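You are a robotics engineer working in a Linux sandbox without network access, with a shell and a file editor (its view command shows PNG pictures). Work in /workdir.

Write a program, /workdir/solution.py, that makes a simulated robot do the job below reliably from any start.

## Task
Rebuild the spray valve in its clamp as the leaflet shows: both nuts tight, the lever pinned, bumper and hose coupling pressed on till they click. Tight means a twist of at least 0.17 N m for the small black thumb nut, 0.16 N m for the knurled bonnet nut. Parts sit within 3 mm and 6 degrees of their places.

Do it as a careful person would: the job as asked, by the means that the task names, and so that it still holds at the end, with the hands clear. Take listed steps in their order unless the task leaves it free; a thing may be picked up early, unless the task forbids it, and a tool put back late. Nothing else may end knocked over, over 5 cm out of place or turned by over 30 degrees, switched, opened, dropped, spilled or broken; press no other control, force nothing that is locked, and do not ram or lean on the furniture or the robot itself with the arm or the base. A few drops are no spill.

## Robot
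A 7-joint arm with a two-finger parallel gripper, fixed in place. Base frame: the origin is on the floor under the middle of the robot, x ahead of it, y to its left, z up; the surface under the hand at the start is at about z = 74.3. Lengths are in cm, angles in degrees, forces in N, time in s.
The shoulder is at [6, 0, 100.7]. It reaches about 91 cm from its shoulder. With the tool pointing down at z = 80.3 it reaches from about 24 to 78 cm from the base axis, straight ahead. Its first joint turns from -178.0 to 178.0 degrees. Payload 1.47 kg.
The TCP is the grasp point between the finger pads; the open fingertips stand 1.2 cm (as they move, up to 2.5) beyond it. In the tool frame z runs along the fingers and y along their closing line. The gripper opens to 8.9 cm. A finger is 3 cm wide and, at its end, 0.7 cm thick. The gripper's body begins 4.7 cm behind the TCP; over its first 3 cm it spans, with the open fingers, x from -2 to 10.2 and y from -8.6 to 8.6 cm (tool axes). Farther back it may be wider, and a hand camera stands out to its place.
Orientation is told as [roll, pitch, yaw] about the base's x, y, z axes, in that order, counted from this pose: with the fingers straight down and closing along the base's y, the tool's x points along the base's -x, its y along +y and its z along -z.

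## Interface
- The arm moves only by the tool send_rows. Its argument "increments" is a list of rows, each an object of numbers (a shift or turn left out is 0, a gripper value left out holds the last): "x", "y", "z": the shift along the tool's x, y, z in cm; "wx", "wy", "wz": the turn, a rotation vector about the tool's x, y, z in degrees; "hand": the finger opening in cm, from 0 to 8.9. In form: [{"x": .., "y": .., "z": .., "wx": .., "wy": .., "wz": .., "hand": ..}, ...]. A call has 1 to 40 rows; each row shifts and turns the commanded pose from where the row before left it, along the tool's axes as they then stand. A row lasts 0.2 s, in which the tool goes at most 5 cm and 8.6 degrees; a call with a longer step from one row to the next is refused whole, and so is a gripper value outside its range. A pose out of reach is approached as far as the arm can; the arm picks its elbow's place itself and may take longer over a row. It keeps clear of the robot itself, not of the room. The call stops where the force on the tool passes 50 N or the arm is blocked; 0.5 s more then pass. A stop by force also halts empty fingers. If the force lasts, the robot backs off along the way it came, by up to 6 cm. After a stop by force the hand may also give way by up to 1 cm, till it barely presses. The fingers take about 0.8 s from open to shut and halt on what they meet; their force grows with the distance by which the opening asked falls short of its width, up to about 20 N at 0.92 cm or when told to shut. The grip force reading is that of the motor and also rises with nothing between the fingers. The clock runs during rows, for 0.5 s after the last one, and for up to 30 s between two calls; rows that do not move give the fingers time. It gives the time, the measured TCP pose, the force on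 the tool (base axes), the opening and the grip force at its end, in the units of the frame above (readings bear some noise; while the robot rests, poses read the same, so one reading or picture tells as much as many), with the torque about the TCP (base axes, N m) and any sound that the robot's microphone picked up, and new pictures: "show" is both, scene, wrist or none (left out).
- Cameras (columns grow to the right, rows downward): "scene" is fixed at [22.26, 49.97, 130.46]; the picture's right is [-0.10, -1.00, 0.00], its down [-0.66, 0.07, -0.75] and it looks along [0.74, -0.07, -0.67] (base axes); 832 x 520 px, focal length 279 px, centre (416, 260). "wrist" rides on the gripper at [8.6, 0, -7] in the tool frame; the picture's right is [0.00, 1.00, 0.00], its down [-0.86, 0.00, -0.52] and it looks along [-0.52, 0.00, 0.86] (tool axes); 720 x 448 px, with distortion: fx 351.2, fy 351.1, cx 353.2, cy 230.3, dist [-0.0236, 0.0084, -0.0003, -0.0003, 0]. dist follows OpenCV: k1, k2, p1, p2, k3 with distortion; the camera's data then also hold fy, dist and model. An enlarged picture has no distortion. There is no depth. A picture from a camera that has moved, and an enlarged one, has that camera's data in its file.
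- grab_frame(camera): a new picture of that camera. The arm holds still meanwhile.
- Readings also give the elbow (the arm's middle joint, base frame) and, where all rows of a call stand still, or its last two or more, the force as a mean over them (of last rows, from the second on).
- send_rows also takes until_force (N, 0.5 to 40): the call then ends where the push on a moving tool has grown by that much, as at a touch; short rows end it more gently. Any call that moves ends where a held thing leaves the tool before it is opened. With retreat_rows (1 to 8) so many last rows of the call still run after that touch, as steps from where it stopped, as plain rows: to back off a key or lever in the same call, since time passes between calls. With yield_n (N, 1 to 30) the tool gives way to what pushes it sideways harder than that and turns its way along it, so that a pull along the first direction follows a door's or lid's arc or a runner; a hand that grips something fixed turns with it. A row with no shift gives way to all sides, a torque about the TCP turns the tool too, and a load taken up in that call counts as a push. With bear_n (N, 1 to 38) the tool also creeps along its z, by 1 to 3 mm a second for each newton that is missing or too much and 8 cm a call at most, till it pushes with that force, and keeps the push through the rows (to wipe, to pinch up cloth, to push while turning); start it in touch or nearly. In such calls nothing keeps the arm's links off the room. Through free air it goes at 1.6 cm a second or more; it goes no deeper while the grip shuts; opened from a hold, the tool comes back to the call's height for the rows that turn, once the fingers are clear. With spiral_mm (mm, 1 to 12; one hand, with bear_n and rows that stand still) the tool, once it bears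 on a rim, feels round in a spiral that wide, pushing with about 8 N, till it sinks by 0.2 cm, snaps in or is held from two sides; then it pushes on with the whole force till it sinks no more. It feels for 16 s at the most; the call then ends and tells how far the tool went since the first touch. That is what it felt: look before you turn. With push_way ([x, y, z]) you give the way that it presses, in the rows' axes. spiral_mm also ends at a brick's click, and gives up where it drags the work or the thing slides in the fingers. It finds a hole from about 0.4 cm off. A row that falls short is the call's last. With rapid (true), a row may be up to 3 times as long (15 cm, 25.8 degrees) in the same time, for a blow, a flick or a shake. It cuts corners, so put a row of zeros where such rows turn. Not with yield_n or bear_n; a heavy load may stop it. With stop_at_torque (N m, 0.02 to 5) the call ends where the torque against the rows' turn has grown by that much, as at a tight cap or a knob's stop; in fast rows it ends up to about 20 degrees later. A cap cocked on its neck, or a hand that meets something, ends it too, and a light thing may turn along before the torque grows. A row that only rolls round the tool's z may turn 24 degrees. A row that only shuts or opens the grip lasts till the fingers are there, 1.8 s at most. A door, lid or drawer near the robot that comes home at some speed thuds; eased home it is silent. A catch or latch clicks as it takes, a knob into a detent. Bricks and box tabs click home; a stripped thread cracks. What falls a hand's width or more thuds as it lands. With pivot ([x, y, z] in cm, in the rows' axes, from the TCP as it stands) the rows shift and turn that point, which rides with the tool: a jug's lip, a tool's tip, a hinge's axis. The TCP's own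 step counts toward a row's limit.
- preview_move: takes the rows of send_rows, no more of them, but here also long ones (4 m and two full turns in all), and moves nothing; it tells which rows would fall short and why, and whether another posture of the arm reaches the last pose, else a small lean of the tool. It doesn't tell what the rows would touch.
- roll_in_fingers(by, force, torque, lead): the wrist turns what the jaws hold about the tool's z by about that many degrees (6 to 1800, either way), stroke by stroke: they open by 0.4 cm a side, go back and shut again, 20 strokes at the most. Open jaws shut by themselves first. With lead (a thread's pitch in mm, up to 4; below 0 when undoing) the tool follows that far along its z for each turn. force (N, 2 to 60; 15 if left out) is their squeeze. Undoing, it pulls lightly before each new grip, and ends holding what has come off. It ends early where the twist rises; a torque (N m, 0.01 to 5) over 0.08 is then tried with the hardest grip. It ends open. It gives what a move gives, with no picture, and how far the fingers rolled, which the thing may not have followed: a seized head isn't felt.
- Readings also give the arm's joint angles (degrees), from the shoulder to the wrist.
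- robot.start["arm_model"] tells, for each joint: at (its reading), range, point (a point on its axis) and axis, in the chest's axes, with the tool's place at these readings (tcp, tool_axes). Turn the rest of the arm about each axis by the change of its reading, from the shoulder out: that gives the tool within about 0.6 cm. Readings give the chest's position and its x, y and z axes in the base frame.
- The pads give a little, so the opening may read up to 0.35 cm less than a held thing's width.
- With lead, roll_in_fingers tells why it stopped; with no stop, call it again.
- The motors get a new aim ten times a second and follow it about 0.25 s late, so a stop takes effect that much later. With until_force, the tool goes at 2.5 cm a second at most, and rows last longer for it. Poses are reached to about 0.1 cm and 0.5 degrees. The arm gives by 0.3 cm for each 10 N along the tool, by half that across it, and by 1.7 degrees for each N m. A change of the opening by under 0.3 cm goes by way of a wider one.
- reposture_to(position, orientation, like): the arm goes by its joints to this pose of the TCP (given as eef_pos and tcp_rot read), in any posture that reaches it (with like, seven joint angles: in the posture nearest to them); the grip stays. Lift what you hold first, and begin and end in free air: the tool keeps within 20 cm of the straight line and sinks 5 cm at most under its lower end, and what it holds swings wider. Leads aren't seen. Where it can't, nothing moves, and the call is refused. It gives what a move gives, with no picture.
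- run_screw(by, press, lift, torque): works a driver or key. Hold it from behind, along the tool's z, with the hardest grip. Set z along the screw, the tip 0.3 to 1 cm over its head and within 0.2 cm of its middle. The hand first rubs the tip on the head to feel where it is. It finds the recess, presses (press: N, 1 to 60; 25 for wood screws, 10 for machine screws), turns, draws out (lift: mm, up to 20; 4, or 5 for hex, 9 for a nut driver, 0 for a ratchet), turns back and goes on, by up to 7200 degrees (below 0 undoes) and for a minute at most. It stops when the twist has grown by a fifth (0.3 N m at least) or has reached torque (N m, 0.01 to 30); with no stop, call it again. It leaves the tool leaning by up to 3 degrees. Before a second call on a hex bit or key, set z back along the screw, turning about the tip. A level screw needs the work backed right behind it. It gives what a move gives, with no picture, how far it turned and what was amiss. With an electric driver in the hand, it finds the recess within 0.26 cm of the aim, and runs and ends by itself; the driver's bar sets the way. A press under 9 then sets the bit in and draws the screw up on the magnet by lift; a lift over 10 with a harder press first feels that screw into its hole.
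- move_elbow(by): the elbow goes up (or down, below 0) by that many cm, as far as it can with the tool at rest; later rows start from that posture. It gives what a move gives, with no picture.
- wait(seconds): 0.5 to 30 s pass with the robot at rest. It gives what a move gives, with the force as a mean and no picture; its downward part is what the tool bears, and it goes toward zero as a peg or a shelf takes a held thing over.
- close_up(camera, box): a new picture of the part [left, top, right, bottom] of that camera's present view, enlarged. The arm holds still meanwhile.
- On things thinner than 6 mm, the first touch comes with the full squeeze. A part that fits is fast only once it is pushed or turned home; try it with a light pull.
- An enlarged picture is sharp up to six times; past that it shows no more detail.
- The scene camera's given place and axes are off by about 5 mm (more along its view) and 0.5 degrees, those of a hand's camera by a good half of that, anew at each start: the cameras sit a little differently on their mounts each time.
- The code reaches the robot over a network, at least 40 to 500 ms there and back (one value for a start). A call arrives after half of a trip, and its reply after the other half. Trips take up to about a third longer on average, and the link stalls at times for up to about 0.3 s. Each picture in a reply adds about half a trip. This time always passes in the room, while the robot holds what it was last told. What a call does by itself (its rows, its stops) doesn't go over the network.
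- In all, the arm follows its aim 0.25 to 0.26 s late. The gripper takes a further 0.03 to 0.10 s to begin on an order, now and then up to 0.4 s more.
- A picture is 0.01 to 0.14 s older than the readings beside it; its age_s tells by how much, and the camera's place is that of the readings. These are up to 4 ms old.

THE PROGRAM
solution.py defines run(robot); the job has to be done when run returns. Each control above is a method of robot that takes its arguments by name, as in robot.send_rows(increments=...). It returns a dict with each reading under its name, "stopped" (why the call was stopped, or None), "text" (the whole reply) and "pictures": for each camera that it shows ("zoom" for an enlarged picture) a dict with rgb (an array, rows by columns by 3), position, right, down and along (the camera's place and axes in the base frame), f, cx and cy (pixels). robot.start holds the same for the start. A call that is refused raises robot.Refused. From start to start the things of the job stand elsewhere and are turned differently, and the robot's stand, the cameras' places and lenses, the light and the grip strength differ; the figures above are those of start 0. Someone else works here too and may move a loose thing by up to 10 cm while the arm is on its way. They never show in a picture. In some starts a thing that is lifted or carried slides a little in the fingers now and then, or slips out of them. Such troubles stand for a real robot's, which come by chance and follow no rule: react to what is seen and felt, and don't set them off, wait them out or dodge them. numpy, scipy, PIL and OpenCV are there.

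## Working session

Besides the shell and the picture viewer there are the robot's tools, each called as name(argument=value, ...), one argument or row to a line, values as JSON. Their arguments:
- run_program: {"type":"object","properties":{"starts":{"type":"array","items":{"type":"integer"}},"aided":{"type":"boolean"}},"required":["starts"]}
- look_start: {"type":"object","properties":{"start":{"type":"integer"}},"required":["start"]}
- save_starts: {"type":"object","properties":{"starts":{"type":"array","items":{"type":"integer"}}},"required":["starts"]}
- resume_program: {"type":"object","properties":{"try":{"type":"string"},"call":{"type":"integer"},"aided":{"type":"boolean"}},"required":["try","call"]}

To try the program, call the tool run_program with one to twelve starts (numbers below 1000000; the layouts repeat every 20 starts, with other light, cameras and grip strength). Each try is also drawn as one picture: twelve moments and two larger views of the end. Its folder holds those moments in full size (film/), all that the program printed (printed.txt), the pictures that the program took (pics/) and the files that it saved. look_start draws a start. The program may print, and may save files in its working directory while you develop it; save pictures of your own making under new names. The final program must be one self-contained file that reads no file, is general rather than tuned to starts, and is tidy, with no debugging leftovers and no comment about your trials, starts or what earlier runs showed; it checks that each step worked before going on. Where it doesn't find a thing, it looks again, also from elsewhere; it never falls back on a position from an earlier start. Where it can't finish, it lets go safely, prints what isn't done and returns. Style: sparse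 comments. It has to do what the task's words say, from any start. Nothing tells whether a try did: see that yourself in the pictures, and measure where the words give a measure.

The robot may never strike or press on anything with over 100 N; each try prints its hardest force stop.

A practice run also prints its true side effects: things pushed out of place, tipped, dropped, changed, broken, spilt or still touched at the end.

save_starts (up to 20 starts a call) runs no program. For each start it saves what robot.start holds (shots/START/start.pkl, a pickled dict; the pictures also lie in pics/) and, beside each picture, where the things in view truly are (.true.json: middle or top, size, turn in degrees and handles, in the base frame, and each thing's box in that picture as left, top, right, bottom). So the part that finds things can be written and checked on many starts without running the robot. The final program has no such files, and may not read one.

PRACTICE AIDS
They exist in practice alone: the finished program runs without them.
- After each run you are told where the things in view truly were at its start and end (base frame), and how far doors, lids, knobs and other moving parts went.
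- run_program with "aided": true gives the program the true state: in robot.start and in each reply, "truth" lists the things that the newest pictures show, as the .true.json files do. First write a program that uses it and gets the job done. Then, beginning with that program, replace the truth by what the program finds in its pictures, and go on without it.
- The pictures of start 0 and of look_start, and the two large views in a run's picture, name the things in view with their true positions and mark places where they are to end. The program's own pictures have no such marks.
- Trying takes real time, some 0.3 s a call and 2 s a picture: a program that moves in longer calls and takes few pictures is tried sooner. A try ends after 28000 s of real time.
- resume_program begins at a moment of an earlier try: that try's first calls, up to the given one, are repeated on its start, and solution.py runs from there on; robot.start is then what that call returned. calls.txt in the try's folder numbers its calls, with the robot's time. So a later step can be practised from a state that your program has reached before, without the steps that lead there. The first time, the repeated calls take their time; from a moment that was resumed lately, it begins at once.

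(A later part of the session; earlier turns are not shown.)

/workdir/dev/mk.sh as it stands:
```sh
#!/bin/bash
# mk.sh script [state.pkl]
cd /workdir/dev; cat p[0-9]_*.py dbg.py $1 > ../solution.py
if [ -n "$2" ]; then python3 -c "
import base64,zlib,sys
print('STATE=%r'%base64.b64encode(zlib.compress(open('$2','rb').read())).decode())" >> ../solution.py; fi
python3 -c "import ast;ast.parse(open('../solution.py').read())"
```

```bash
cd /workdir/dev; cat p6_grasp.py dbg.py d10.py
```

```text
# ---------------------------------------------------------------- choosing a grasp

SPOTS = np.stack(np.meshgrid(np.arange(-26, 27) * 0.08, [0.0], np.arange(-2.0, 0.6, 0.04)), -1).reshape(-1, 3)
STEEPEST = 61


@dataclass
class Plan:
    cost: float
    start: Pose                 # the part where it lies, turned so that the fingers close along its y
    grasp: Pose                 # the tool in that frame
    width: float
    opening: float
    goal: Pose = None           # the part where it is to go, turned likewise


def hand_blocks(width, opening):
    """Boxes (x0, x1, y0, y1, z1) round the hand, mirrored in y and endless behind; the pads come first."""
    tip, inner, outer = fingertip(width), width / 2, opening / 2
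    return np.array([(-1.5, 1.5, inner, outer + 0.72, tip), (-1.5, 1.5, inner, outer + 1.4, tip - 2),
                     (-1.75, 1.75, inner, outer + 2, tip - 3.3), (-2, 2, -1, 5.3 + 0.9 * outer, tip - 4.8),
                     (-2, 3.7, -1, 5.2, -4.2), (3, 10.8, -1, 4.6, -6), (-5.7, 0, -1, 1.8, -7), (-5, 5, -1, 5, -11)])


def clearance(tool, blocks, points):
    x, y, z = tool.inv()(points).T[:, :, None]
    x0, x1, y0, y1, z1 = blocks.T
    y = abs(y)
    return float(np.maximum(np.maximum(np.maximum(x0 - x, x - x1), np.maximum(y0 - y, y - y1)), z - z1).min(initial=9))


def pad_corners(width):
    tip = fingertip(width)
    return np.array([(a * x, b * (width / 2 + y), tip - z) for a in (-1, 1) for b in (-1, 1) for y in (0, 0.72)
                     for x, z in ((1.2, 0), (1.5, 0.3), (1.5, 2))])


def pad_spots(hold, R, floor):
    """Places of the tool, turned by R in the part's frame, at which the pads hold it, with their costs.

    They come in three groups, each with the best first: anywhere on the pads, and near either edge.
    The pads stay where the pose floor gives them a positive z.
    """
    middle, length = np.array([hold.x, 0, (hold.low + hold.high) / 2]), hold.high - hold.low
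    x, _, z = (SPOTS[:, None] + np.linspace(-0.5, 0.5, 15)[:, None] * length * (turn(-X * hold.roll) @ R)[2]).T
    margin = np.minimum(np.minimum(1.5 - abs(x), -z), np.minimum((1.2 - abs(x) - z) / 1.41, 2.5 + z))
    overlap = np.clip(margin / 0.35, 0, 1).mean(0)
    places = middle - (SPOTS + fingertip(hold.width) * Z) @ R.T
    costs = hold.cost - 2 * np.log(overlap + 1e-6) + 0.4 * abs(SPOTS[:, 0]) - 0.2 * SPOTS[:, 2]
    fine = overlap * length > 0.1
    for fence in filter(None, (floor, hold.fence)):
        fine &= fence(places)[:, 2] + (pad_corners(hold.width) @ (fence.R @ R)[2]).min() > -0.02
    for group in (fine, fine & (SPOTS[:, 0] > 0.9), fine & (SPOTS[:, 0] < -0.9)):
        order = np.argsort(costs[group])
        if len(order):
            yield places[group][order], costs[group][order]


def rolled(part, pose):
    return [pose @ Pose(R=turn(Z * roll)) for roll in range(0, 360, 360 if part is LEVER else 10)]


class Planner:
    """Weighs the ways to take a part and bring it somewhere, by reach, room and firmness."""

    def __init__(self, bench, part, shunned=(), added=np.zeros((0, 3))):
        self.bench, self.arm, self.part, self.shunned = bench, bench.arm, part, shunned
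        self.points = np.vstack([bench.obstacles(part), added])

    def near(self, pose):
        points = self.points[np.linalg.norm(self.points - pose.p, axis=1) < 22]
        return points[np.unique(np.round(points / 0.3), axis=0, return_index=True)[1]]

    def reach_cost(self, tool):
        tilt = angle(tool.axis, -Z)
        strain = self.arm.strain(tool) if tilt < STEEPEST else np.inf
        if strain > 1.2 or not self.bench.clears_leaflet(tool):
            return np.inf
        failures = sum(norm(tool.p - other.p) < 3 and np.trace(tool.R.T @ other.R) > 2.8 for other in self.shunned)
        return 4 * strain ** 2 + tilt / 20 + 5 * failures

    def room_cost(self, tool, blocks, points):
        corners = [(x, side * y1, z1) for x0, x1, _, y1, z1 in blocks[-7:] for x in (x0, x1) for side in (-1, 1)]
        room = min(clearance(tool, blocks, points), tool(corners)[:, 2].min() - self.arm.level - 0.2)
        return np.inf if room < -0.1 else 3 * max(0.0, 1 - room / 0.8) ** 2 + 6 * max(0.0, 1 - room / 0.2)

    def handy(self, poses, grasp, limit):
        """Those poses of the part that the arm reaches for less than the limit, with their costs, the best first."""
        options = [(self.reach_cost(pose @ grasp), pose) for pose in poses]
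        return sorted([option for option in options if option[0] < limit], key=first)

    def picks(self, start, groups, hold, R, points):
        corners, floor = pad_corners(hold.width) @ R.T, self.part.cradle - 0.02
        for (places, costs), (gap, price) in product(groups, ((1.4, 0), (0.8, 0.6))):
            tips = start(corners + places[0])
            lowest = (tips[:, 2] - self.bench.level_at(tips, -0.2)).min() + (places - places[0]) @ start.R[2]
            k = np.argmax(lowest > floor)
            grasp = Pose(places[k], R)
            cost = costs[k] + price + self.reach_cost(start @ grasp)
            if lowest[k] > floor and cost < np.inf:
                room = self.room_cost(start @ grasp, hand_blocks(hold.width, hold.width + gap), points)
                yield Plan(cost + room, start, grasp, hold.width, hold.width + gap)
                if room == 0 and price == 0:
                    break

    def place(self, plan, goals, way, points, limit):
        """The plan with the handiest of the goals, if that costs less than the limit."""
        blocks, best = hand_blocks(plan.width, plan.width + 0.9)[1:], None
        for rough, goal in goals:
            if plan.cost + rough - 0.3 > limit:
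                break
            tools = [goal @ (plan.grasp + shift) for shift in way]
            cost = plan.cost + max(self.reach_cost(tool) for tool in tools)
            if cost < limit:
                cost += max(self.room_cost(tool, blocks, points) for tool in tools)
                if cost < limit:
                    best, limit = replace(plan, cost=cost, goal=goal), cost
        return best

    def best(self, pose, goals, way, holds, floor):
        part, best, limit = self.part, None, 40.0
        starts = rolled(part, pose)
        if part.reversible:
            starts += rolled(part, pose @ Pose(2 * part.centre, turn(180 * Y)))
        here, there = self.near(pose), self.near(goals[0])
        if part in (SLEEVE, COUPLING, PIN):
            here = here[(cKDTree(pose(part.points)).query(here)[0] > 2.0) | (here[:, 2] > self.arm.level + 3)]
        for hold, lean, back in product(holds, sorted(range(-175, 181, 5), key=abs), (0, 180)[:1 + (part is LEVER)]):
            R = turn(X * hold.roll) @ turn(Z * back) @ DOWN @ turn(Y * lean)
            rough = Pose(np.array([hold.x, 0, (hold.low + hold.high) / 2]) - 1.5 * R[:, 2], R)
            beginnings = self.handy(starts, rough, limit - hold.cost)
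            ends = self.handy(goals, rough, limit - hold.cost - beginnings[0][0]) if beginnings else []
            groups, plans = list(pad_spots(hold, R, floor)) if ends else [], []
            for cost, start in beginnings if groups else []:
                if cost - 0.3 < min([limit - ends[0][0]] + [plan.cost for plan in plans]):
                    plans += self.picks(start, groups, hold, R, here)
            for plan in sorted(plans, key=lambda plan: plan.cost)[:3]:
                best = self.place(plan, ends, way, there, limit) or best
                limit = best.cost if best else limit
        return best

    def to_seat(self, pose):
        part = self.part
        way = part.drop * Z, (part.entry + 0.5) * Z
        return self.best(pose, rolled(part, self.bench.valve @ part.seat), way, part.holds[:1], Pose(-part.bare * Z))

    def rightable(self, pose, points):
        """Whether the hand can come at the top end of a part that lies so."""
        R = attitude(heading(pose.axis)) @ turn(Y * 52)
        tool = Pose(pose(self.part.centre) + 0.8 * Z - 2 * R[:, 2], R)
        return self.reach_cost(tool) + self.room_cost(tool, hand_blocks(3, 4)[3:], points) < 7

    def landings(self, near):
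        """For each way of setting the part down, the best first: that way and its poses on a free spot."""
        part = self.part
        for landing, spot in product(part.landings, self.bench.free_spots(part, near)):
            for roll in (0, 180) if abs(landing.axis[2]) < 0.5 and part is not LEVER else (0,):
                way = landing @ Pose(R=turn(Z * roll))
                poses = [Pose(spot, turn(Z * yaw)) @ way for yaw in range(0, 360, 20)]
                poses = [pose + flat(spot - pose(part.points.mean(0))) for pose in poses]
                if part.landings[0] is UPRIGHT and abs(way.axis[2]) < 0.1:
                    points = self.near(Pose(spot))
                    poses = [pose for pose in poses if self.rightable(pose, points)]
                if poses:
                    yield way, poses

    def to_bench(self, pose):
        """Onto a free spot, the right way up or else so that it falls so or the next grasp can right it."""
        for way, goals in self.landings(pose.p):
            plan = self.best(pose, goals, [0 * Z], self.part.holds, way + -0.08 * Z)
            if plan:
                return plan
        return None

    def spare_place(self, plan):
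        """Where to set the part down out of the grip that it is in."""
        for way, goals in self.landings(plan.start.p):
            lift = Z * max(0.0, 0.1 - (way @ plan.grasp)(pad_corners(plan.width))[:, 2].min())
            goals = self.handy([goal + lift for goal in goals], plan.grasp, np.inf)
            best = self.place(plan, goals, [0 * Z], self.near(goals[0][1]), np.inf) if goals else None
            if best:
                return best.goal
        return plan.start

    def way_out(self, plan):
        """The shortest sideways shift after which the part can be drawn up."""
        tool, body = plan.start @ plan.grasp, plan.start(self.part.points)
        if body[:, 2].min() > self.arm.level + 2.5:
            seat = self.bench.valve @ self.part.seat
            return seat.axis * max(0.5, self.part.entry + 0.6 - (seat.inv()(body))[:, 2].min())
        if self.part is PIN and plan.start.p[2] > self.arm.level + 1.2:
            return 3.3 * plan.start.axis
        points = self.near(plan.start)
        points = points[points[:, 2] > body[:, 2].min() + 0.4]
        beside, above = cKDTree(points), cKDTree(points[points[:, 2] > body[:, 2].max() + 0.3])
        blocks = hand_blocks(plan.width, plan.width)
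        for length, bearing in [(0, 0)] + list(product((1, 2, 4, 6, 8, 10), range(0, 360, 20))):
            way = turn(Z * bearing) @ X
            slide = [0.4 * Z + way * s for s in np.arange(1, length + 0.1, 0.5)]
            lift = [way * length - tool.axis * s for s in np.arange(0.5, 10, 0.4)]
            if (all(above.query(body + shift)[0].min() > 0.35 for shift in lift)
                    and all(beside.query(body + shift)[0].min() > 0.35 and self.arm.strain(tool + shift) < 1.2
                            and clearance(tool + shift, blocks, points) > 0.1 for shift in slide)):
                return way * length + 0.4 * Z * (length > 0)
        return np.zeros(3)

    def slides(self, pose):
        """The ways in which the part can slide to more room or within easier reach, as (gain, way, length)."""
        bench, body, middle = self.bench, pose(self.part.points), pose(self.part.points).mean(0)
        feet = body[body[:, 2] < body[:, 2].min() + 0.2]
        points = self.near(pose)
        beside = cKDTree(points[points[:, 2] > feet[:, 2].max()])

        def ease(point):
            room = min(cKDTree(points[:, :2]).query(point[:2])[0], self.part.extent + 4, 13 - bench.valve.inv()(point)[1])
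            return room - 0.6 * max(0.0, abs(norm(flat(point - self.arm.shoulder)) - 50) - 14)

        gap, level = min(0.3, beside.query(body)[0].min() - 0.1), max(bench.level_at(feet).max(), feet[:, 2].min())
        for way in (bench.valve.R @ turn(Z * bearing) @ X for bearing in range(0, 360, 30)):
            length = 0
            while (length < 6 and beside.query(body + way * (length + 0.5))[0].min() > gap
                   and bench.level_at(feet + way * (length + 0.5)).max() < level + 0.15
                   and bench.holds(middle + way * (length + 6))):
                length += 0.5
            if length >= 1.5:
                yield ease(middle + way * length) - ease(middle), way, length

    def stroke(self, pose):
        """Where the shut fingertips begin and end a stroke that slides the part to a better place."""
        body, points, blocks = pose(self.part.points), self.near(pose), hand_blocks(0, 0)
        middle, best = body.mean(0), (np.inf, None)
        attitudes = [attitude(yaw, turn(Z * bearing) @ X * tilt) for yaw in range(0, 360, 45)
                     for tilt in (0, 15, 30, 45, 58) for bearing in range(0, 360 if tilt else 1, 45)]
        for (gain, way, length), R in product(sorted(self.slides(pose), key=first)[::-1], attitudes):
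            corners = pad_corners(0) @ R.T
            tip = corners[corners[:, 2] < corners[:, 2].min() + 0.3].mean(0) * [1, 1, 0] + corners[:, 2].min() * Z
            track = middle + np.arange(-2.5, length)[:, None] * way
            height = max(self.bench.level_at(track, -1.2).max(), body[:, 2].min()) + 0.12
            touch = Pose(flat(middle) + height * Z - tip, R)
            cost = -gain + self.reach_cost(touch)
            if cost > best[0] or height > body[:, 2].max() - 0.2:
                continue
            back = next((s for s in np.arange(1, 9, 0.5) if clearance(touch + -s * way, blocks, body) > 0.4), None)
            if back:
                tools = [touch + s * way for s in np.linspace(-back, length + 0.6 - back, 4)]
                cost = -gain + max(self.reach_cost(tool) + self.room_cost(tool, blocks, points) for tool in tools)
                best = min(best, (cost, (tools[0], tools[-1])), key=first)
        return best[1]
import pickle, re
np.set_printoptions(precision=2, suppress=True, linewidth=200)
_log = open('log.txt', 'w')
N = [0]; TRUTH = {}; FRAME = [Pose()]
def LOG(*a):
    print(*a, file=_log, flush=True)
_call = Arm.call
def _logged(self, name, **a):
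    reply = _call(self, name, **a)
    N[0] += 1
    for t in reply.get('truth') or []: TRUTH[t['name']] = t
    if 'eef_pos' in reply:
        q = FRAME[0].inv() @ self.pose
        yaw, tilt = yaw_of(q.R), tilt_of(q.R)
        opts = {k: (np.round(v, 2).tolist() if k != 'increments' else len(v)) for k, v in a.items() if k != 'show'}
        extra = {k: v for k, v in reply.items() if k not in ('stopped','text','time','eef_pos','tcp_rot','contact_force','moment','grip_width','gripper_force','joint angles','elbow','chest position','chest axes','pictures','truth') and 'joints allow' not in k}
        LOG(N[0], reply['time'], name[:4], str(opts).replace("'increments': ", '').replace("'", ''), q.p, round(yaw, 1), tilt[:2].round(1), 'F', (self.force @ FRAME[0].R).round(1), 'Mz', reply['moment'][2], 'w', self.opening, reply['gripper_force'], np.round(self.joints).astype(int).tolist(), self.stopped or '', extra or '')
    else:
        LOG(N[0], name)
    return reply
Arm.call = _logged
def pack(v, bal):
    return dict(png=cv2.imencode('.png',(v.rgb/bal).round().clip(0,255).astype(np.uint8))[1].tobytes(), distance=v.f/v.density, f=v.f, cx=v.centre[0]+.5, cy=v.centre[1]+.5, cam=(v.camera.p,v.camera.R), tool=(v.tool.p,v.tool.R), opening=v.opening, bal=bal)
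import sys
_fit_part=fit_part
def fit_part(views, part, guess, *a, **k):
    fit=_fit_part(views, part, guess, *a, **k)
    tag=sys._getframe(1).f_code.co_name
    if tag in ('pick','measure'):
        d=guess.inv()@fit.pose; t=TRUTH.get(TNAMES[part]); c=tc(part,fit.pose)
        LOG('  #',tag,part.name,'q%.2f L%.1f'%(fit.quality,fit.length),guess.R.T@(fit.pose(part.centre)-guess(part.centre)),turn_of(d.R).round(1),'true-fit',t and guess.R.T@(t['centre']-c-[0,0,.14]), t and {k:v for k,v in t.items() if k not in('name','centre','size','box','yaw','foot_top_z')} or '')
        with open('notes.pkl','ab') as f: pickle.dump(dict(tag=tag,n=N[0],part=part.name,views=[pack(v,BAL[0].balance) for v in views],fit=(fit.pose.p,fit.pose.R),q=fit.quality,guess=(guess.p,guess.R),truth=dict(TRUTH),valve=(FRAME[0].p,FRAME[0].R)),f)
    return fit
def tc(part,pose):
    p=np.concatenate([m.points for m in part.meshes]); return pose((p.min(0)+p.max(0))/2)
_short=Hand.short_of
def _s(self,goal):
    s=_short(self,goal)
    if LASTN[0]!=N[0]: LOG('  # short',self.part.name,round(s,2),'side',(goal.inv()@self.arm.pose)(self.held.p)[:2],'F',(self.arm.force@goal.R).round(1))
    LASTN[0]=N[0]; return s
LASTN=[0]; Hand.short_of=_s
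_pick=Hand.pick
def _p(self,part,plan,way):
    a,g=plan.start@plan.grasp,plan.goal@plan.grasp
    LOG('  # plan',part.name,'cost %.1f'%plan.cost,'at',FRAME[0].inv()(plan.start.p),'ax',plan.start.axis@FRAME[0].R,'tilts %.0f %.0f'%(angle(a.axis,-Z),angle(g.axis,-Z)),'grasp',plan.grasp.p,'way',way@FRAME[0].R)
    return _pick(self,part,plan,way)
Hand.pick=_p
_sl=Hand.slide
def _s2(self,part,a,b):
    LOG('  # plan stroke',part.name,FRAME[0].inv()(a.p),'by',(b.p-a.p)@FRAME[0].R,'axis',a.axis@FRAME[0].R); return _sl(self,part,a,b)
Hand.slide=_s2
TNAMES=dict(zip(PARTS,['face gasket','spray face','small black thumb nut','rubber bumper','valve spring','valve stem','knurled bonnet nut','grip sleeve','hose coupling','squeeze lever','pivot pin']))
BAL=[None]
def save_state(job,tag):
    b,a=job.bench,job.arm
    pickle.dump(dict(n=N[0],valve=(b.valve.p,b.valve.R),mat=b.mat,front=b.front,fix=b.fixtures.astype(np.float32),places={p.name:(q.p,q.R) for p,q in b.places.items()},
        seated=[p.name for p in b.seated],cradles={p.name:q.astype(np.float32) for p,q in b.cradles.items()},he=a.mount_error,bal=a.balance,off=a.offset(),shoulder=a.shoulder,part=None),open(f'state_{N[0]}_{tag}.pkl','wb'))
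STATE=None
def begin(robot):
    if STATE is None:
        job=Job(robot); BAL[0]=job.arm; job.bench.find_valve(); FRAME[0]=job.bench.valve; job.bench.survey(); return job
    import base64,zlib
    st=pickle.loads(zlib.decompress(base64.b64decode(STATE))); by={p.name:p for p in PARTS}
    robot.start.setdefault('arm_model',dict(point=[[6.,0,0]]))
    job=Job(robot); b,a=job.bench,job.arm; BAL[0]=a
    b.valve=FRAME[0]=Pose(*st['valve']); a.level=b.valve.p[2]; b.mat,b.front,b.fixtures=st['mat'],st['front'],st['fix'].astype(float)
    b.places={by[n]:Pose(*q) for n,q in st['places'].items()}; b.seated=[by[n] for n in st['seated']]; b.cradles={by[n]:q.astype(float) for n,q in st.get('cradles',{}).items()}
    a.mount_error,a.balance,a.offsets,a.shoulder=st['he'],st['bal'],[st['off']],st['shoulder']; a.note(robot.start); N[0]=st['n']
    return job
def TR(part):
    t=TRUTH.get(TNAMES[part])
    return t and (FRAME[0].inv()(t['centre']).round(2).tolist(),{k:v for k,v in t.items() if k not in('name','centre','size','box','yaw','foot_top_z')})
_at=Bench.at_seat
def _a(self,part):
    views=[]; look=self.arm.look; fits=[]
    def lk(*a,**k): views.append(look(*a,**k)); return views[-1]
    global fit_part
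    fp=fit_part
    def f(*a,**k): fits.append(fp(*a,**k)); return fits[-1]
    self.arm.look=lk; fit_part=f
    try: pose=_at(self,part)
    finally: del self.arm.look; fit_part=fp
    seat=self.valve@part.seat; g=seat.inv()@(pose or seat); t=TRUTH.get(TNAMES[part])
    LOG('  # at_seat',part.name,' '.join('%.2f/%.0f'%(f.quality,f.length) for f in fits[:5]),pose and (g(part.centre)-part.centre),pose and turn_of(g.R).round(1),'true',t and seat.R.T@(t['centre']-tc(part,seat)-[0,0,.14]),t and t.get('tilt'))
    with open('notes.pkl','ab') as f: pickle.dump(dict(tag='at_seat',n=N[0],part=part.name,views=[pack(v,self.arm.balance) for v in views],fit=((pose or seat).p,(pose or seat).R),q=max([x.quality for x in fits],default=0),truth=dict(TRUTH),valve=(FRAME[0].p,FRAME[0].R)),f)
    return pose
Bench.at_seat=_a
_insp=Bench.inspect
def _i(self,part,guess,*a):
    views=[]; look=self.arm.look
    def lk(*a,**k): views.append(look(*a,**k)); return views[-1]
    self.arm.look=lk
    try: s,pose=_insp(self,part,guess,*a)
    finally: del self.arm.look
    t=TRUTH.get(TNAMES[part]); V=self.valve.inv()
    LOG('  # inspect',part.name,'guess',V(guess(part.centre)).round(1),'s%.2f'%s,pose and V(tc(part,pose)).round(2),pose and 'tilt %.0f'%angle(pose.axis,Z),'true',t and (V(t['centre'])-[0,0,.14]).round(2),t and t.get('tilt'))
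    with open('notes.pkl','ab') as f: pickle.dump(dict(tag='inspect',n=N[0],part=part.name,views=[pack(v,self.arm.balance) for v in views],fit=((pose or guess).p,(pose or guess).R),guess=(guess.p,guess.R),q=s,truth=dict(TRUTH),valve=(FRAME[0].p,FRAME[0].R)),f)
    return s,pose
Bench.inspect=_i
_adv=Job.advance; SAVED=set()
def _ad(self,part):
    if part not in SAVED: SAVED.add(part); save_state(self,part.name.replace(' ','')); LOG('  # ==',part.name)
    try: return _adv(self,part)
    except (Trouble,GiveUp) as e: LOG('  # TROUBLE',e); raise
Job.advance=_ad
_job=Job
def dev_run(robot):
    global Job
    job=begin(robot); job.bench.find_valve=job.bench.find_valve_done=lambda:None
    survey=job.bench.survey
    def once(*a):
        job.bench.survey=survey
    job.bench.survey=once
    Job=lambda r:job
    try: _run(robot)
    finally: Job=_job
    save_state(job,'end')
def safe_run(robot):
    import traceback
    try: dev_run(robot)
    except Exception as e: print('CRASH',repr(e),[(f.name,f.lineno) for f in traceback.extract_tb(e.__traceback__)][-6:])
_run=run; run=safe_run
DROP=None; SALT=1
_feed=Job.feed; DROPPED=set(); RNG=[None]
def _f(self,goal):
    arm,hand=self.arm,self.hand; part=hand.part
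    if RNG[0] is None: RNG[0]=np.random.default_rng([int(1000*abs(self.bench.valve.p[0])),SALT])
    if part not in DROPPED and (DROP is None or part.name in DROP):
        DROPPED.add(part); rng=RNG[0]; u=rng.random(); late=u<.25; frac=rng.random() if late else 1-rng.random()**1.5*.8; calls=[0]
        def send(rows,**o):
            calls[0]+=1
            if calls[0]==1+late:
                k=max(1,min(len(rows)-1,int(frac*len(rows)))); rows=[dict(r) for r in rows[:k+2]]+[{}]
                rows[k-1]['hand']=hand.plan.width+.5; Arm.send(arm,rows); del arm.send
                arm.grip(0); LOG('  # DROP',part.name,FRAME[0].inv()(arm.pose.p).round(1))
                try: hand.check_hold()
                finally: save_state(self,'drop'+part.name.replace(' ',''))
            else: Arm.send(arm,rows,**o)
        arm.send=send
        def carry(pose):
            try: arm.glide(pose)
            finally: arm.__dict__.pop('send',None); del hand.carry
        hand.carry=carry
    return _feed(self,goal)
Job.feed=_f
def _asm(self):
    steps=dict.fromkeys(PARTS,0); b=self.bench
    if STATE: DROPPED.add(self.left()[0]); b.troubles[self.left()[0]]=1
    while self.left():
        part=self.left()[0]; steps[part]+=1
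        try:
            if steps[part]>8: raise GiveUp('too many steps')
            b.troubles[part]+=not self.persist(lambda:self.advance(part))
        except GiveUp as e:
            print('FAILED',part.name,e,TR(part)); b.seated.append(part); b.places[part]=b.valve@part.seat
            if part in (SPRING,STEM):
                for p in (STEM,LEVER,PIN):
                    if p not in b.seated: b.seated.append(p); b.places.setdefault(p,b.valve@p.seat)
            if part is LEVER: b.seated.append(PIN); b.places.setdefault(PIN,b.valve@PIN.seat)
Job.assemble=_asm
_print=print
def print(*a,**k):
    if k or 'slipped out' not in str(a[0]): _print(*a,**k)
```

```bash
cd /workdir/dev; cat p4_parts.py p5_bench.py; ./mk.sh d0.py
```

```text
# ---------------------------------------------------------------- the parts

@dataclass
class Hold:
    """Where the fingers can take a part: its width along y, from low to high along z."""
    width: float
    low: float
    high: float
    x: float = 0.0
    roll: float = 0.0           # the turn of these axes about x
    fence: Pose = None          # the fingers stay where this pose gives them a positive z
    cost: float = 0.0


@dataclass(eq=False)
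class Part:
    """A part in its own frame; it goes into its seat along its -z."""
    name: str
    colour: str
    shown: list                 # the meshes that have the colour
    rests: list                 # the ways in which it can lie on the bench
    holds: list                 # the first serves to seat it
    seat: Pose                  # its place on the valve
    entry: float                # how far short of the seat it first meets the valve
    bare: float                 # the fingers stay above this z
    drop: float = 0.0           # how far short of the seat it is let go
    leeway: float = 0.2         # how much shorter than that it may stop
    cradle: float = 0.08        # the fingers stay this far over the bench
    tail: list = field(default_factory=list)
    reversible: bool = False
    landings: list = None       # the ways in which to set it down, the best first

    def __post_init__(self):
        points = np.concatenate([mesh.points for mesh in self.shown])
        self.centre = (points.min(0) + points.max(0)) / 2
        self.radius = np.linalg.norm(points - self.centre, axis=1).max()
        self.meshes = self.shown + self.tail
        self.landings = self.landings or self.rests
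        self.points = cloud(self.meshes)
        self.extent = np.linalg.norm(self.points - self.centre, axis=1).max()
        self.looks = {"dotted": [("dots", [(1.35, 0.9), (1.75, 0.9)], [])],
                      "coil": [("wire", self.shown, [])]}.get(self.colour, [(self.colour, self.shown, self.tail)])


def lying(radius, slope=0.0):
    return Pose(radius * Z, turn(Y * (90 + slope)))


def inverted(height):
    return Pose(height * Z, turn(Y * 180))


UPRIGHT = Pose()
GASKET = Part("gasket", "red", [tube(1.44, 2.1, 0, 0.47, 0.05, 0.08)], [UPRIGHT, lying(2.1)],
              [Hold(4.2, 0.05, 0.42)], Pose(7.03 * Z), entry=0.5, bare=0.07, drop=0.08, reversible=True,
              landings=[UPRIGHT])
FACE = Part("spray face", "dotted", [tube(1.1, 2.0, 0.88, 0.9)], [UPRIGHT], [Hold(4.2, 0, 0.9)],
            Pose(7.53 * Z), entry=1.85, bare=0.15, tail=[tube(0.34, 2.1, 0, 0.9)],
            landings=[UPRIGHT] + [lying(height, -22) for height in (3.8, 5.2)] + [inverted(0.9)])
PLAIN_FACE = replace(FACE, colour="white", shown=FACE.tail, tail=[], rests=[inverted(0.9), UPRIGHT, lying(2.1)])
THUMB_NUT = Part("thumb nut", "black", [tube(0, 1.215, 0, 1.18)], [UPRIGHT, lying(1.22)], [Hold(2.46, 0, 1.18)],
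                 Pose(8.4 * Z), entry=0.95, bare=0.15, drop=0.59, reversible=True)
BUMPER = Part("bumper", "blue", [tube(2.21, 2.84, 0, 2.48, 0.05, 0.17)], [UPRIGHT, lying(2.85)], [Hold(5.68, 0, 2.48)],
              Pose(6.04 * Z), entry=2.4, bare=0.7, leeway=0.7, reversible=True)
SPRING = Part("spring", "coil", [tube(0, 0.59, 0.1, 1.72, 0.04)], [UPRIGHT, lying(0.6)], [Hold(1.2, 0, 1.8)],
              Pose([BORE_X, 0, 3.8]), entry=2.95, bare=0.9, drop=2.2, reversible=True)
STEM = Part("stem", "brass", [tube(0, 0.59, 0, 0.96, 0.07), tube(0, 0.29, 0.5, 2.8, 0.1)], [UPRIGHT, lying(0.63, 9)],
            [Hold(0.58, 1.0, 2.7, fence=Pose(-1.05 * Z)), Hold(1.2, 0.05, 0.9, cost=1)], Pose([BORE_X, 0, 5.6]), entry=1.15, bare=1.75)
BONNET_NUT = Part("bonnet nut", "brass", [tube(0, 1.385, 0, 1.4)], [UPRIGHT, lying(1.4), inverted(1.4)], [Hold(2.8, 0, 1.4)],
                  Pose([BORE_X, 0, 6.0]), entry=2.4, bare=0.3, drop=0.43)
SLEEVE = Part("sleeve", "blue", [tube(0.85, 1.335, 0, 6.8)], [lying(1.34), UPRIGHT], [Hold(2.68, 1.9, 4.9)],
              ON_TUBE + COLLAR_X * X, entry=8.13, bare=0.5, cradle=0.9, reversible=True)
COUPLING = Part("coupling", "brass", [lathe([(0, 0), (1.18, 0), (1.18, 2.04), (0.9, 2.32), (0, 2.32)])],
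                [lying(1.18), UPRIGHT], [Hold(2.38, 0, 2.04)], ON_TUBE + 19.15 * X, entry=1.21, bare=0.1, leeway=0.9,
                cradle=0.7, tail=[tube(0, 0.68, 2.32, 3.12)])
EYE = -3.8 * X
BAR_HOLDS = [Hold(1.15, -0.55, 0.55, x, roll, lying(2.1), abs(x) / 6 + roll / 45) for roll in (0, 90) for x in (0, -3)]
LEVER_RESTS = [Pose(0.57 * Z), inverted(0.58), Pose(0.7 * Z, turn(78 * X)), Pose(0.7 * Z, turn(-78 * X))]
LEVER = Part("lever", "blue", [box(2.25, 8.4, -0.8, 0.8, 0.3, 0.55)], LEVER_RESTS,
             BAR_HOLDS + [Hold(1.6, 0.3, 0.55, x) for x in (4, 7.5)],
             Pose([FORK_X, 0, PIN_HEIGHT]) + -EYE, entry=1.4, bare=-0.45, leeway=0.45,
             tail=[box(-3.4, 2.2, -0.56, 0.56, -0.55, 0.55), tube(0, 0.6, -0.56, 0.56).moved(along(EYE, Y))],
             landings=[LEVER_RESTS[0], Pose(5 * Z, turn(-68 * Y)), Pose(8.2 * Z, turn(68 * Y)), *LEVER_RESTS[:0:-1]])
PIN = Part("pin", "red", [lathe([(0, 2.82), (0.59, 2.82), (0.59, 3.6), (0.49, 3.7), (0, 3.7)])],
           [lying(1.76), lying(0.3, -5.5), inverted(3.7)], [Hold(1.2, 2.82, 3.6)], along([FORK_X, 1.78, PIN_HEIGHT], -Y),
           entry=2.82, bare=2.9, tail=[tube(0, 0.3, 0, 2.82, 0.08)], landings=[lying(0.3, -5.5)])
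PIN_BLOCK = [box(-1.04, 1.76, -1.0, 1.0, -0.58, 2.62)]
PARTS = [GASKET, FACE, THUMB_NUT, BUMPER, SPRING, STEM, BONNET_NUT, SLEEVE, COUPLING, LEVER, PIN]
THRESHOLDS = {"red": 0.13, "blue": 0.07, "brass": 0.08, "black": 0.0, "white": 0.0, "dotted": 0.07, "coil": 0.02}


def match(view, signs, part, pose, reach):
    """Slides the part's shape over a map (1 its colour, 0 hidden, -1 other): score, share in sight, shift."""
    middle = pose(part.centre)
    if not view.inside(view.project(middle)) or (middle - view.camera.p) @ view.camera.axis < 5:
        return 0.0, 0.0, np.zeros(3)
    cut, signs = view.window(signs, middle, 1.25 * part.radius + 0.5 + reach)
    scale, mask = cut.scale(middle), cut.mask(part.shown, pose)
    halo = grow(mask, 0.5 * scale) - grow(mask, 0.2 * scale)
    pad = int(reach * scale) + 1
    inside, outside = (np.float32(m / max(m.sum(), 1))[pad:-pad, pad:-pad] for m in (mask, halo))
    score = (cv2.matchTemplate(signs, inside, cv2.TM_CCORR)
             - 1.5 * cv2.matchTemplate(np.maximum(signs, 0), outside, cv2.TM_CCORR))
    place = cv2.minMaxLoc(cv2.GaussianBlur(score, (0, 0), 0.05 * scale))[3]
    shift = cut.on_level(cut.project(middle) + place - pad, middle[2]) - middle
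    return float(score[place[::-1]]), float(abs(signs[mask > 0]).mean()), shift


def tail_shows(view, tail, shown, pose, hidden):
    """Evidence, from -1 to 1, that a part's pale end lies where this pose puts it."""
    scale, shades = view.scale(pose.p), view.colour("steel")
    hidden = hidden | grow(view.mask(shown, pose), 0.15 * scale)
    points, normals = outline(view, tail, pose, hidden)
    mask = view.mask(tail, pose)
    around = (grow(mask, scale) > grow(mask, 0.4 * scale)) & (hidden == 0)
    if len(points) < 8 or not around.any() or not (mask > hidden).any():
        return 0.0
    _, strength = find_edges(shades, view.project(pose(points)), normals, max(0.2 * scale, 1.5))
    contrast = np.median(np.linalg.norm(shades[mask > hidden] - np.median(shades[around], 0), axis=1))
    share = (mask > hidden).sum() / mask.sum()
    return share * (1.3 * float((strength > 0.04).mean()) + 0.7 * min(float(contrast) / 0.15, 1) - 0.8)


def end_shows(view, part, pose):
    """Evidence, from -1 to 1, that the bonnet nut's mouth or the face's dots are where this pose puts them."""
    ring = np.array([turn(Z * bearing) @ X for bearing in range(0, 360, 10)])
    points, outward = (1.03 * ring, -pose.axis) if part is BONNET_NUT else (1.55 * ring + 0.9 * Z, pose.axis)
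    facing, pixels = unit(view.camera.p - pose(points[0])) @ outward, view.project(pose(points))
    if facing < 0.2 or not view.inside(pixels).all():
        return 0.0
    if part is BONNET_NUT:
        normals = unit(pixels - pixels.mean(0))
        marked = find_edges(view.colour("steel"), pixels, normals, max(0.06 * view.scale(pose.p), 1.5))[1] > 0.035
    else:
        marked = sample(view.colour("dotted"), pixels) > THRESHOLDS["dotted"]
    return 2 * float(marked.mean()) - 1


class Search:
    """Looks for one part in some views."""

    def __init__(self, views, part, bench):
        self.views, self.part, self.bench = views, part, bench
        alike = bench.screens(part, np.inf)
        self.coloured = [(view.colour(part.colour) > THRESHOLDS[part.colour])
                         > grow(view.hidden(alike), 0.25 * view.density) for view in views]
        self.levels = {}

    def sight(self, pose):
        """What may hide the part at that height: the meshes, their masks and the maps for match."""
        level = max(0, round(pose(self.part.centre)[2] - self.bench.valve.p[2] - 0.8))
        if level not in self.levels:
            screens = self.bench.screens(self.part, level)
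            hidden = [grow(view.hidden(screens), 0.25 * view.density) for view in self.views]
            signs = [np.float32(np.where(coloured, 1, covered - 1.0)) for coloured, covered in zip(self.coloured, hidden)]
            self.levels[level] = screens, hidden, signs
        return self.levels[level]

    def heights(self, k, ray, patches):
        """The heights, well over the bench, at which this ray of view k meets that of a patch in another view."""
        eye, found = self.views[k].camera.p, []
        for other, _, crossing in patches:
            if other != k and angle(ray, crossing) > 12:
                way, base = np.c_[ray, -crossing], self.views[other].camera.p - eye
                lengths = np.linalg.lstsq(way, base, rcond=None)[0]
                z = (eye + lengths[0] * ray)[2]
                if norm(way @ lengths - base) < 0.3 + 0.3 * self.part.radius and 1.5 < z - self.bench.valve.p[2] < 13:
                    found += [z] * all(abs(z - known) > 1 for known in found)
        return found

    def guesses(self, anyhow):
        """For each patch of the part's colour and each way of lying, the pose that suits it best."""
        part, bench = self.part, self.bench
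        patches = [(k, pixels, view.ray(pixels.mean(0))) for k, view in enumerate(self.views)
                   for pixels in blobs(self.coloured[k], 0.3 * view.density ** 2)]
        for k, pixels, ray in patches:
            view = self.views[k]
            ground = view.on_level(pixels.mean(0), bench.valve.p[2] + 1)
            for rest, z in product(part.rests, [None] + (self.heights(k, ray, patches) if anyhow else [])):
                middle = view.on_level(pixels.mean(0), z or bench.level_at(ground) + rest(part.centre)[2])
                round_about = abs(rest.axis[2]) > 0.99 and part is not LEVER
                options = []
                for yaw in range(0, 1 if round_about else 360 if part is STEM else 180, 15):
                    R = bench.valve.R @ turn(Z * yaw) @ rest.R
                    pose = Pose(middle - R @ part.centre, R)
                    cut, _ = view.window(self.sight(pose)[2][k], middle, part.radius + 1)
                    area = cut.mask(part.shown, pose).sum() * (view.f / cut.f) ** 2
                    if not bench.holds(middle) or not 0.25 * area < len(pixels) < 4 * area:
                        break
                    score, _, shift = match(view, self.sight(pose)[2][k], part, pose, 0.3 + 0.3 * part.radius)
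                    options.append((score, pose + shift))
                score, pose = max(options, key=first, default=(0, None))
                if score > 0.25:
                    yield score, 0.1 * (rest is not part.rests[0] or z is not None), pose

    def slide(self, pose):
        """How well the part's shape matches in all views near this pose, and where it does so."""
        part = self.part
        scores, seen, shifts = map(np.array, zip(*(match(view, signs, part, pose, 0.3 + 0.2 * part.radius)
                                                   for view, signs in zip(self.views, self.sight(pose)[2]))))
        scores, H, pull = np.maximum(scores, 0), np.diag([1e-3, 1e-3, 0.04]), np.zeros(3)
        for view, weight, shift in zip(self.views, scores * seen, shifts):
            ray = unit(pose(part.centre) + shift - view.camera.p)
            H, pull = H + weight * (np.eye(3) - np.outer(ray, ray)), pull + weight * (shift - ray * (ray @ shift))
        return scores @ seen / (seen @ seen + 0.15), pose + np.linalg.solve(H, pull)

    def tumble(self, pose):
        """Like slide, but it also turns the part, step by step."""
        best, axes = self.slide(pose), np.eye(3)[:2 + (self.part is LEVER)]
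        for step in (24, 24, 16, 12, 8, 4):
            turns = [best[1].turned(self.part.centre, step * axis) for axis in (*axes, *-axes, 0 * Z)]
            best = max(map(self.slide, turns), key=first)
        return best

    def refine(self, pose):
        part = self.part
        showing = [view for view in self.views if view.inside(view.project(pose(part.centre)))]
        return fit_part(showing, part, pose, [0.3, 0.3, 0.3, 6, 6, 6 * (part is LEVER)], 0.3, self.sight(pose)[0])

    def way_round(self, pose):
        """Evidence that the part lies so and not the other way round."""
        part, bench = self.part, self.bench
        if not part.tail:
            return sum(end_shows(view, part, pose) for view in self.views)
        rest, options = bench.settled(part, pose)
        doubt = 5 * max(0.0, min(unlike(part, pose, option) for option in options) - 0.25)
        propped = bench.may_lean(part, pose) and bench.gap_under(part, pose) > -0.5
        pose = lay(part, pose, rest) if angle(pose.axis, options[0].axis) < 12 else pose
        shows = sum(tail_shows(view, PIN_BLOCK if rest is PIN.rests[0] else part.tail, part.shown, pose, hidden)
                    for view, hidden in zip(self.views, self.sight(pose)[1]))
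        return np.tanh(shows) - 0.2 * (pose.axis[2] < -0.5) - min(doubt, 0.4 if propped else 1.0)

    def judge(self, score, pose):
        part, fit = self.part, self.refine(pose)
        if part in (PLAIN_FACE, BONNET_NUT, COUPLING, LEVER, PIN):
            ways = [fit.pose.turned(part.centre, 180 * axis) for axis in (0 * X, X, Y, Z)[:4 if part is LEVER else 2]]
            shows, way = max(((self.way_round(way), way) for way in ways), key=first)
            fit = fit if way is ways[0] else self.refine(way)
            score += 0.2 * shows - 0.1 if part.tail else 0
        if self.bench.gap_under(part, fit.pose) > 1.7 and not self.bench.may_lean(part, fit.pose):
            score -= 0.5
        return (score + fit.quality * min(1.0, fit.length / (5 * part.radius))) / 2, fit

    def fits(self, anyhow=False, hints=()):
        """Where the part may be, as (score, fit), the likeliest first; anyhow includes leaning or up on something."""
        tried, found, k = [], [], 0 if self.part is LEVER else 2
< truncated lines 247-334 >
...                          (270, 10, 35, 24), (180, 25, 45, 17), (90, 10, 35, 24)):
            target = self.valve([BORE_X / 2, 0, BOSS_TOP])
            R = attitude(twist + heading(target - arm.shoulder)) @ turn(Y * pitch)
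            pose = Pose(target - R @ (MOUNT.p + distance * turn(-Y * offset) @ Z), R)
            arm.travel(arm.within_reach(pose + Z * max(0.0, arm.level + CARRY - pose.p[2])))
            before = len(sights)
            for view, wanted in ((arm.picture(target, 7), range(5)), (arm.picture(self.valve(MARKS[5]), 2), [5])):
                for k, pixel in sight_marks(view, self.valve, 0.8 if count < 2 else 0.3):
                    if k in wanted:
                        sights.append((view.tool @ MOUNT, k, (pixel - view.centre) / view.f))
            count += len(sights) - before >= 4
            if count:
                self.valve, arm.mount_error, misses = adjust(sights, self.valve)
                if count >= 6 and np.median(misses) < 0.03:
                    arm.level = self.valve.p[2]
                    return True
            elif twist == 110:
                break
        return False

    def survey(self, shift=(0, 0)):
        """Pictures of the whole bench round the valve."""
        self.views = []
        for x, y in ((-7, 4), (15, 4), (37, 4), (37, -17), (15, -17), (-7, -17)):
            place = self.valve([x + shift[0], y + shift[1], 0])
            self.views.append(self.arm.look(place, place + 26 * Z, slack=10))
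        if self.mat is None:
            self.map_bench()
        self.take_stock()

    def holds(self, point):
        x, y, _ = self.valve.inv()(point)
        return self.mat[0, 0] - 4 < x < 54 and self.front - 1.2 < y < 17

    def on_mat(self, points, inset=0.0):
        q = self.valve.inv()(points)[..., :2]
        return ((q > self.mat[0] + inset) & (q < self.mat[1] - inset)).all(-1)

    def level_at(self, points, inset=0.0):
        """The height of the bench, the mat or the clamp's plate under each point."""
        q, low, high = self.valve.inv()(points), PLATE.points.min(0), PLATE.points.max(0)
        on_plate = ((q > low + inset) & (q < high - inset))[..., :2].all(-1)
        return self.valve.p[2] - MAT_THICKNESS * ~self.on_mat(points, inset) + high[2] * on_plate

    def gap_under(self, part, pose):
        points = pose(part.points)
        return (points[:, 2] - self.level_at(points, 0.2)).min()

    def may_lean(self, part, pose):
        """Whether anything is near enough to prop the part up."""
        points = pose(part.points[::3])
        props = np.vstack([self.obstacles(part), *self.cradles.values()])
        props = props[np.linalg.norm(props - pose(part.centre), axis=1) < part.extent + 1]
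        return len(props) > 0 and cKDTree(props).query(points)[0].min() < 1 or np.ptp(self.level_at(points)) > 0.5

    def screens(self, part, height):
        """The meshes of the known things that look like the part or stand higher than this."""
        things = [(mesh.moved(self.valve), colour) for meshes, colour in ((VALVE + SCREWS, None), (BRASS, "brass"))
                  for mesh in meshes if mesh is not PLATE or part is THUMB_NUT]
        things += [(mesh.moved(pose), other.colour if mesh in other.shown else None)
                   for other, pose in self.places.items() if other is not part for mesh in other.meshes]
        z, screens = self.valve.p[2] + height + 0.8, []
        for mesh, colour in things:
            if colour == part.colour or part.colour not in ("red", "blue", "brass", "dotted"):
                screens.append(mesh)
            elif mesh.points[:, 2].max() > z:
                screens.append(Mesh(np.maximum(mesh.grid, [-np.inf, -np.inf, z])))
        return screens

    def search(self, views, part, hints=()):
        """Where the part may be, however it lies, as (score, fit), the likeliest first."""
        fits = Search(views, part, self).fits(True, hints)
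        if part is FACE and not any(score > 0.6 for score, _ in fits):
            fits += Search(views, PLAIN_FACE, self).fits(True, hints)
        return sorted(fits, key=first)[::-1]

    def shows_mat(self, points):
        """For each point, whether some view sees the bare mat behind it."""
        bare = np.zeros(points.shape[:-1], bool)
        for view in self.views:
            pixels = view.project(points)
            ahead = (points - view.camera.p) @ view.camera.axis > 5
            bare |= ahead & view.inside(pixels, 1) & (sample(view.colour("green"), pixels) > 0.04)
        return bare

    def map_bench(self):
        """Sets the white balance on the bench top and finds the mat's and the bench's edges."""
        points, colours = self.valve(GRID), []
        for view in self.views:
            pixels = view.project(points)
            colours.append(np.where(view.inside(pixels)[..., None], sample(view.rgb, pixels), 0))
        colours = np.array(colours)
        gain = white_gain(colours[colours.any(-1) & (GRID[..., 0] > -12)])
        self.arm.balance = self.arm.balance * gain
        for view in self.views:
            view.recoloured(gain)
        green = self.shows_mat(points)
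        cells = max(blobs(cv2.morphologyEx(np.uint8(green), cv2.MORPH_OPEN, np.ones((5, 5)))), key=len)
        self.mat = np.percentile(GRID[cells[:, 1], cells[:, 0], :2], [0.3, 99.7], axis=0) + [[-0.1], [0.1]]
        top = green | ((colours * gain).min(-1) > 115).any(0)
        self.front = GRID[top.mean(1) > 0.5, 0, 1].min()

    def take_stock(self):
        """Maps the loose parts and whatever else stands on the mat."""
        self.places = {part: self.places[part] for part in self.seated}
        options = [(score, part, fit.pose) for part in PARTS if part not in self.places and part is not SPRING
                   for score, fit in Search(self.views, part, self).fits()]
        for score, part, pose in sorted(options, key=lambda option: -option[0]):
            if part not in self.places and not self.taken(part, pose):
                self.places[part] = pose
        if SPRING not in self.places:
            for _, fit in Search(self.views, SPRING, self).fits()[:1]:
                self.places[SPRING] = fit.pose
        for part in (GASKET, SLEEVE, COUPLING, PIN):
            if part in self.places and part not in self.seated:
                self.cradles.setdefault(part, self.places[part](part.points))
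        solid, points = self.on_mat(self.valve(GRID), 0.6), []
        for height in (0.05, 0.4, 0.8, 1.3, 1.8, 2.3, 2.8):
            solid &= ~self.shows_mat(self.valve(GRID + height * Z))
            points.append(self.valve(GRID[solid] + height * Z))
        points = np.concatenate(points)
        known = np.concatenate([self.valve(VALVE_POINTS)] + [pose(part.points) for part, pose in self.places.items()])
        self.fixtures = points[cKDTree(known[:, :2]).query(points[:, :2])[0] > 0.5]

    def taken(self, part, pose):
        return any(norm(flat(place(other.centre) - pose(part.centre))) < 1.8
                   for other, place in self.places.items() if other is not part and other not in self.seated)

    def obstacles(self, but=None):
        return np.concatenate([self.valve(VALVE_POINTS), self.fixtures]
                              + [pose(part.points) for part, pose in self.places.items() if part is not but])

    def eyes(self, part, pose, slants=(18, 32)):
        """Two camera places, well apart, from which the part is in plain sight."""
        middle, points = pose(part.centre), pose(cloud(part.shown, 0.5))
        obstacles = self.obstacles(part)
        obstacles = obstacles[np.linalg.norm(obstacles - middle, axis=1) < 16]
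        options = []
        for bearing in range(0, 360, 30):
            for slant in slants:
                way = turn(Z * bearing) @ turn(Y * slant) @ Z
                eye = middle + way * (self.valve.p[2] + 25.3 - middle[2]) / way[2]
                ahead = obstacles[(obstacles - middle) @ way > 0.4]
                gaps = cKDTree(unit(ahead - eye)).query(unit(points - eye))[0] if len(ahead) else np.ones(1)
                tool = self.arm.camera_pose(middle, eye, 20)
                cost = 6 * (gaps < 0.02).mean() + self.arm.effort(tool) / 8 + 3 * (not self.clears_leaflet(tool))
                options.append((cost, way - (part is LEVER) * pose.R[:, 0] * (way @ pose.R[:, 0]), eye))
        pairs = [(a[0] + b[0] + max(0.0, 45 - angle(a[1], b[1])) / 12, a[2], b[2])
                 for a in options for b in options if a[0] <= b[0]]
        return min(pairs, key=first)[1:]

    def clears_leaflet(self, tool):
        q = (self.valve.inv() @ tool)(HAND_CORNERS)
        return bool((q[:, 1] < self.mat[1, 1] + 4.5 + 0.65 * q[:, 2]).all())

    def inspect(self, part, guess, slants=(18, 32)):
        """The part's score and pose from two close views of where it should be."""
        middle, half = guess(part.centre), part.extent * 0.8 + 1.6
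        views = [self.arm.look(middle, eye, half) for eye in self.eyes(part, guess, slants)]
        for score, fit in self.search(views, part, [guess])[:1]:
            return score, self.laid_flat(views, fit).pose
        return 0.0, None

    def settled(self, part, pose):
        """The way of lying that is nearest to this pose, and the part lying so on each level under it."""
        middle, options = pose(part.centre), []
        for rest in part.rests:
            laid = lay(part, pose, rest) + Z * (rest(part.centre)[2] - middle[2])
            points = laid(part.points)
            poses = [laid + Z * level for level in np.unique(self.level_at(points[points[:, 2] < points[:, 2].min() + 0.15]))]
            options.append((min(unlike(part, pose, other) + norm(pose.axis - other.axis) for other in poses), rest, poses))
        return min(options, key=first)[1:]

    def laid_flat(self, views, fit):
        """The fit with the part flat on the bench, unless the views speak against that."""
        part = fit.guise
        rest, poses = self.settled(part, fit.pose)
        slack = np.r_[0.3 - 0.295 * rest.R[2] ** 2, 8 * rest.R[2] ** 2 * [1, 1, part is LEVER]]
        screens = self.screens(part, fit.pose(part.centre)[2] - self.valve.p[2] - 0.8)
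        best = max((fit_part(views, part, pose, slack, 0.3, screens) for pose in poses), key=lambda option: option.quality)
        doubtful = unlike(part, best.pose, fit.pose) > 0.22 and self.may_lean(part, fit.pose)
        return best if best.quality > fit.quality - (0.1 if doubtful else 0.3) else fit

    def leads(self, part):
        """Places at which to look for the part, from ever wider searches."""
        last = self.places.pop(part, None)
        if last is not None:
            yield last
            middle = last(part.centre)
            self.views = [self.arm.look(middle, eye + 4 * Z, slack=8) for eye in self.eyes(part, last)]
        for shift in (None, (0, 0), (4, 3), (-4, -3)):
            if shift:
                self.survey(shift)
                self.places.pop(part, None)
            middles = []
            for _, fit in self.search(self.views, part):
                if len(middles) < 3 and all(norm(fit.pose(part.centre) - middle) > 2 for middle in middles):
                    middles.append(fit.pose(part.centre))
                    yield fit.pose

    def locate(self, part):
        """Finds the part; the more trouble there has been with it, the surer the find has to be."""
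        best, sure = (0.35, None), min(0.5 + 0.07 * self.troubles[part], 0.7)
        for guess in self.leads(part):
            found = self.inspect(part, guess)
            if found[0] > 0.3 and norm(found[1](part.centre) - guess(part.centre)) > 1.5:
                found = self.inspect(part, found[1])
            if 0.3 < found[0] < sure:
                found = max(found, self.inspect(part, found[1], (26, 42)), key=first)
            best = max(best, found, key=first)
            if best[0] > sure:
                break
        if best[1] is None:
            raise GiveUp(f"the {part.name} was not found")
        self.places[part] = best[1]
        return best[1]

    def spring_in_bore(self):
        """Seen from above, the spring's turns ripple the smooth floor of the bore."""
        middle, radii = self.valve([BORE_X, 0, 5.6]), np.arange(0.19, 0.52, 0.01)
        view = self.arm.look(middle, middle + 19.7 * Z, 1.5)
        spokes = np.array([turn(Z * bearing) @ X for bearing in range(0, 360, 5)])
        grey = cv2.GaussianBlur(view.rgb.sum(2), (0, 0), 1.5)
        grey = np.log(sample(grey, view.project(middle + radii[:, None, None] * spokes)) + 25)
        return abs(grey - cv2.blur(grey, (1, 11)))[5:-5].mean() > 0.03

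    def at_seat(self, part):
        """The part's pose if it is in its seat or partly in it, else None."""
        seat = self.valve @ part.seat
        if part is SPRING:
            return seat if self.spring_in_bore() else None
        middle = seat(part.centre + part.entry / 2 * Z)
        views = [self.arm.look(middle, eye, part.radius + part.entry / 2 + 1)
                 for eye in self.eyes(part, seat, (40,) if part is STEM else (20, 36))]
        screens = [mesh.moved(self.places[other]) for other in self.seated if other.colour == part.colour
                   for mesh in other.shown]
        screens += [mesh.moved(self.valve) for mesh in {STEM: [BONNET_BOSS], COUPLING: BRASS[2:]}.get(part, [])]
        best = Fit(None, 0.3)
        for short in np.arange(0, part.entry + 0.3, 0.5):
            fit = fit_part(views, part, seat @ Pose(short * Z), [0.2, 0.2, 0.3, 5, 5, 2 * (part is LEVER)], 0.4, screens)
            if fit.quality > best.quality + 0.03 and fit.length > 2:
                best = fit
        return best.pose

    def short_of_seat(self, part, pose):
        """How far the part has still to go in; infinite if it is not lined up with its seat."""
        gap, k = (self.valve @ part.seat).inv() @ pose, 0 if part is LEVER else 2
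        shift = gap(part.centre) - part.centre
        return abs(shift[2]) if norm(shift[:2]) < 0.3 and gap.R[k, k] > 0.99 else np.inf

    def free_spots(self, part, near):
        """A few bare places on the mat, within easy reach, with room for the part and the hand."""
        points = self.valve(GRID[::4, ::4].reshape(-1, 3))
        points = points[self.on_mat(points, part.extent / 2 + 2.5)]
        room = cKDTree(np.vstack([self.obstacles(part), *self.cradles.values()])[:, :2]).query(points[:, :2])[0]
        reach = np.linalg.norm((points - self.arm.shoulder)[:, :2], axis=1)
        merit = (np.minimum(room, part.extent + 6) - 0.03 * np.linalg.norm(points - near, axis=1)
                 - 0.3 * np.maximum(abs(reach - 52) - 8, 0) - 0.3 * np.maximum(self.valve.inv()(points)[:, 1] + 10, 0))
        spots = []
        for k in np.lexsort((-merit, room < part.extent + 2)):
            if not spots or room[k] > part.extent + 2 and all(norm(points[k] - spot) > 7 for spot in spots):
                spots.append(points[k])
        return spots[:3]
```

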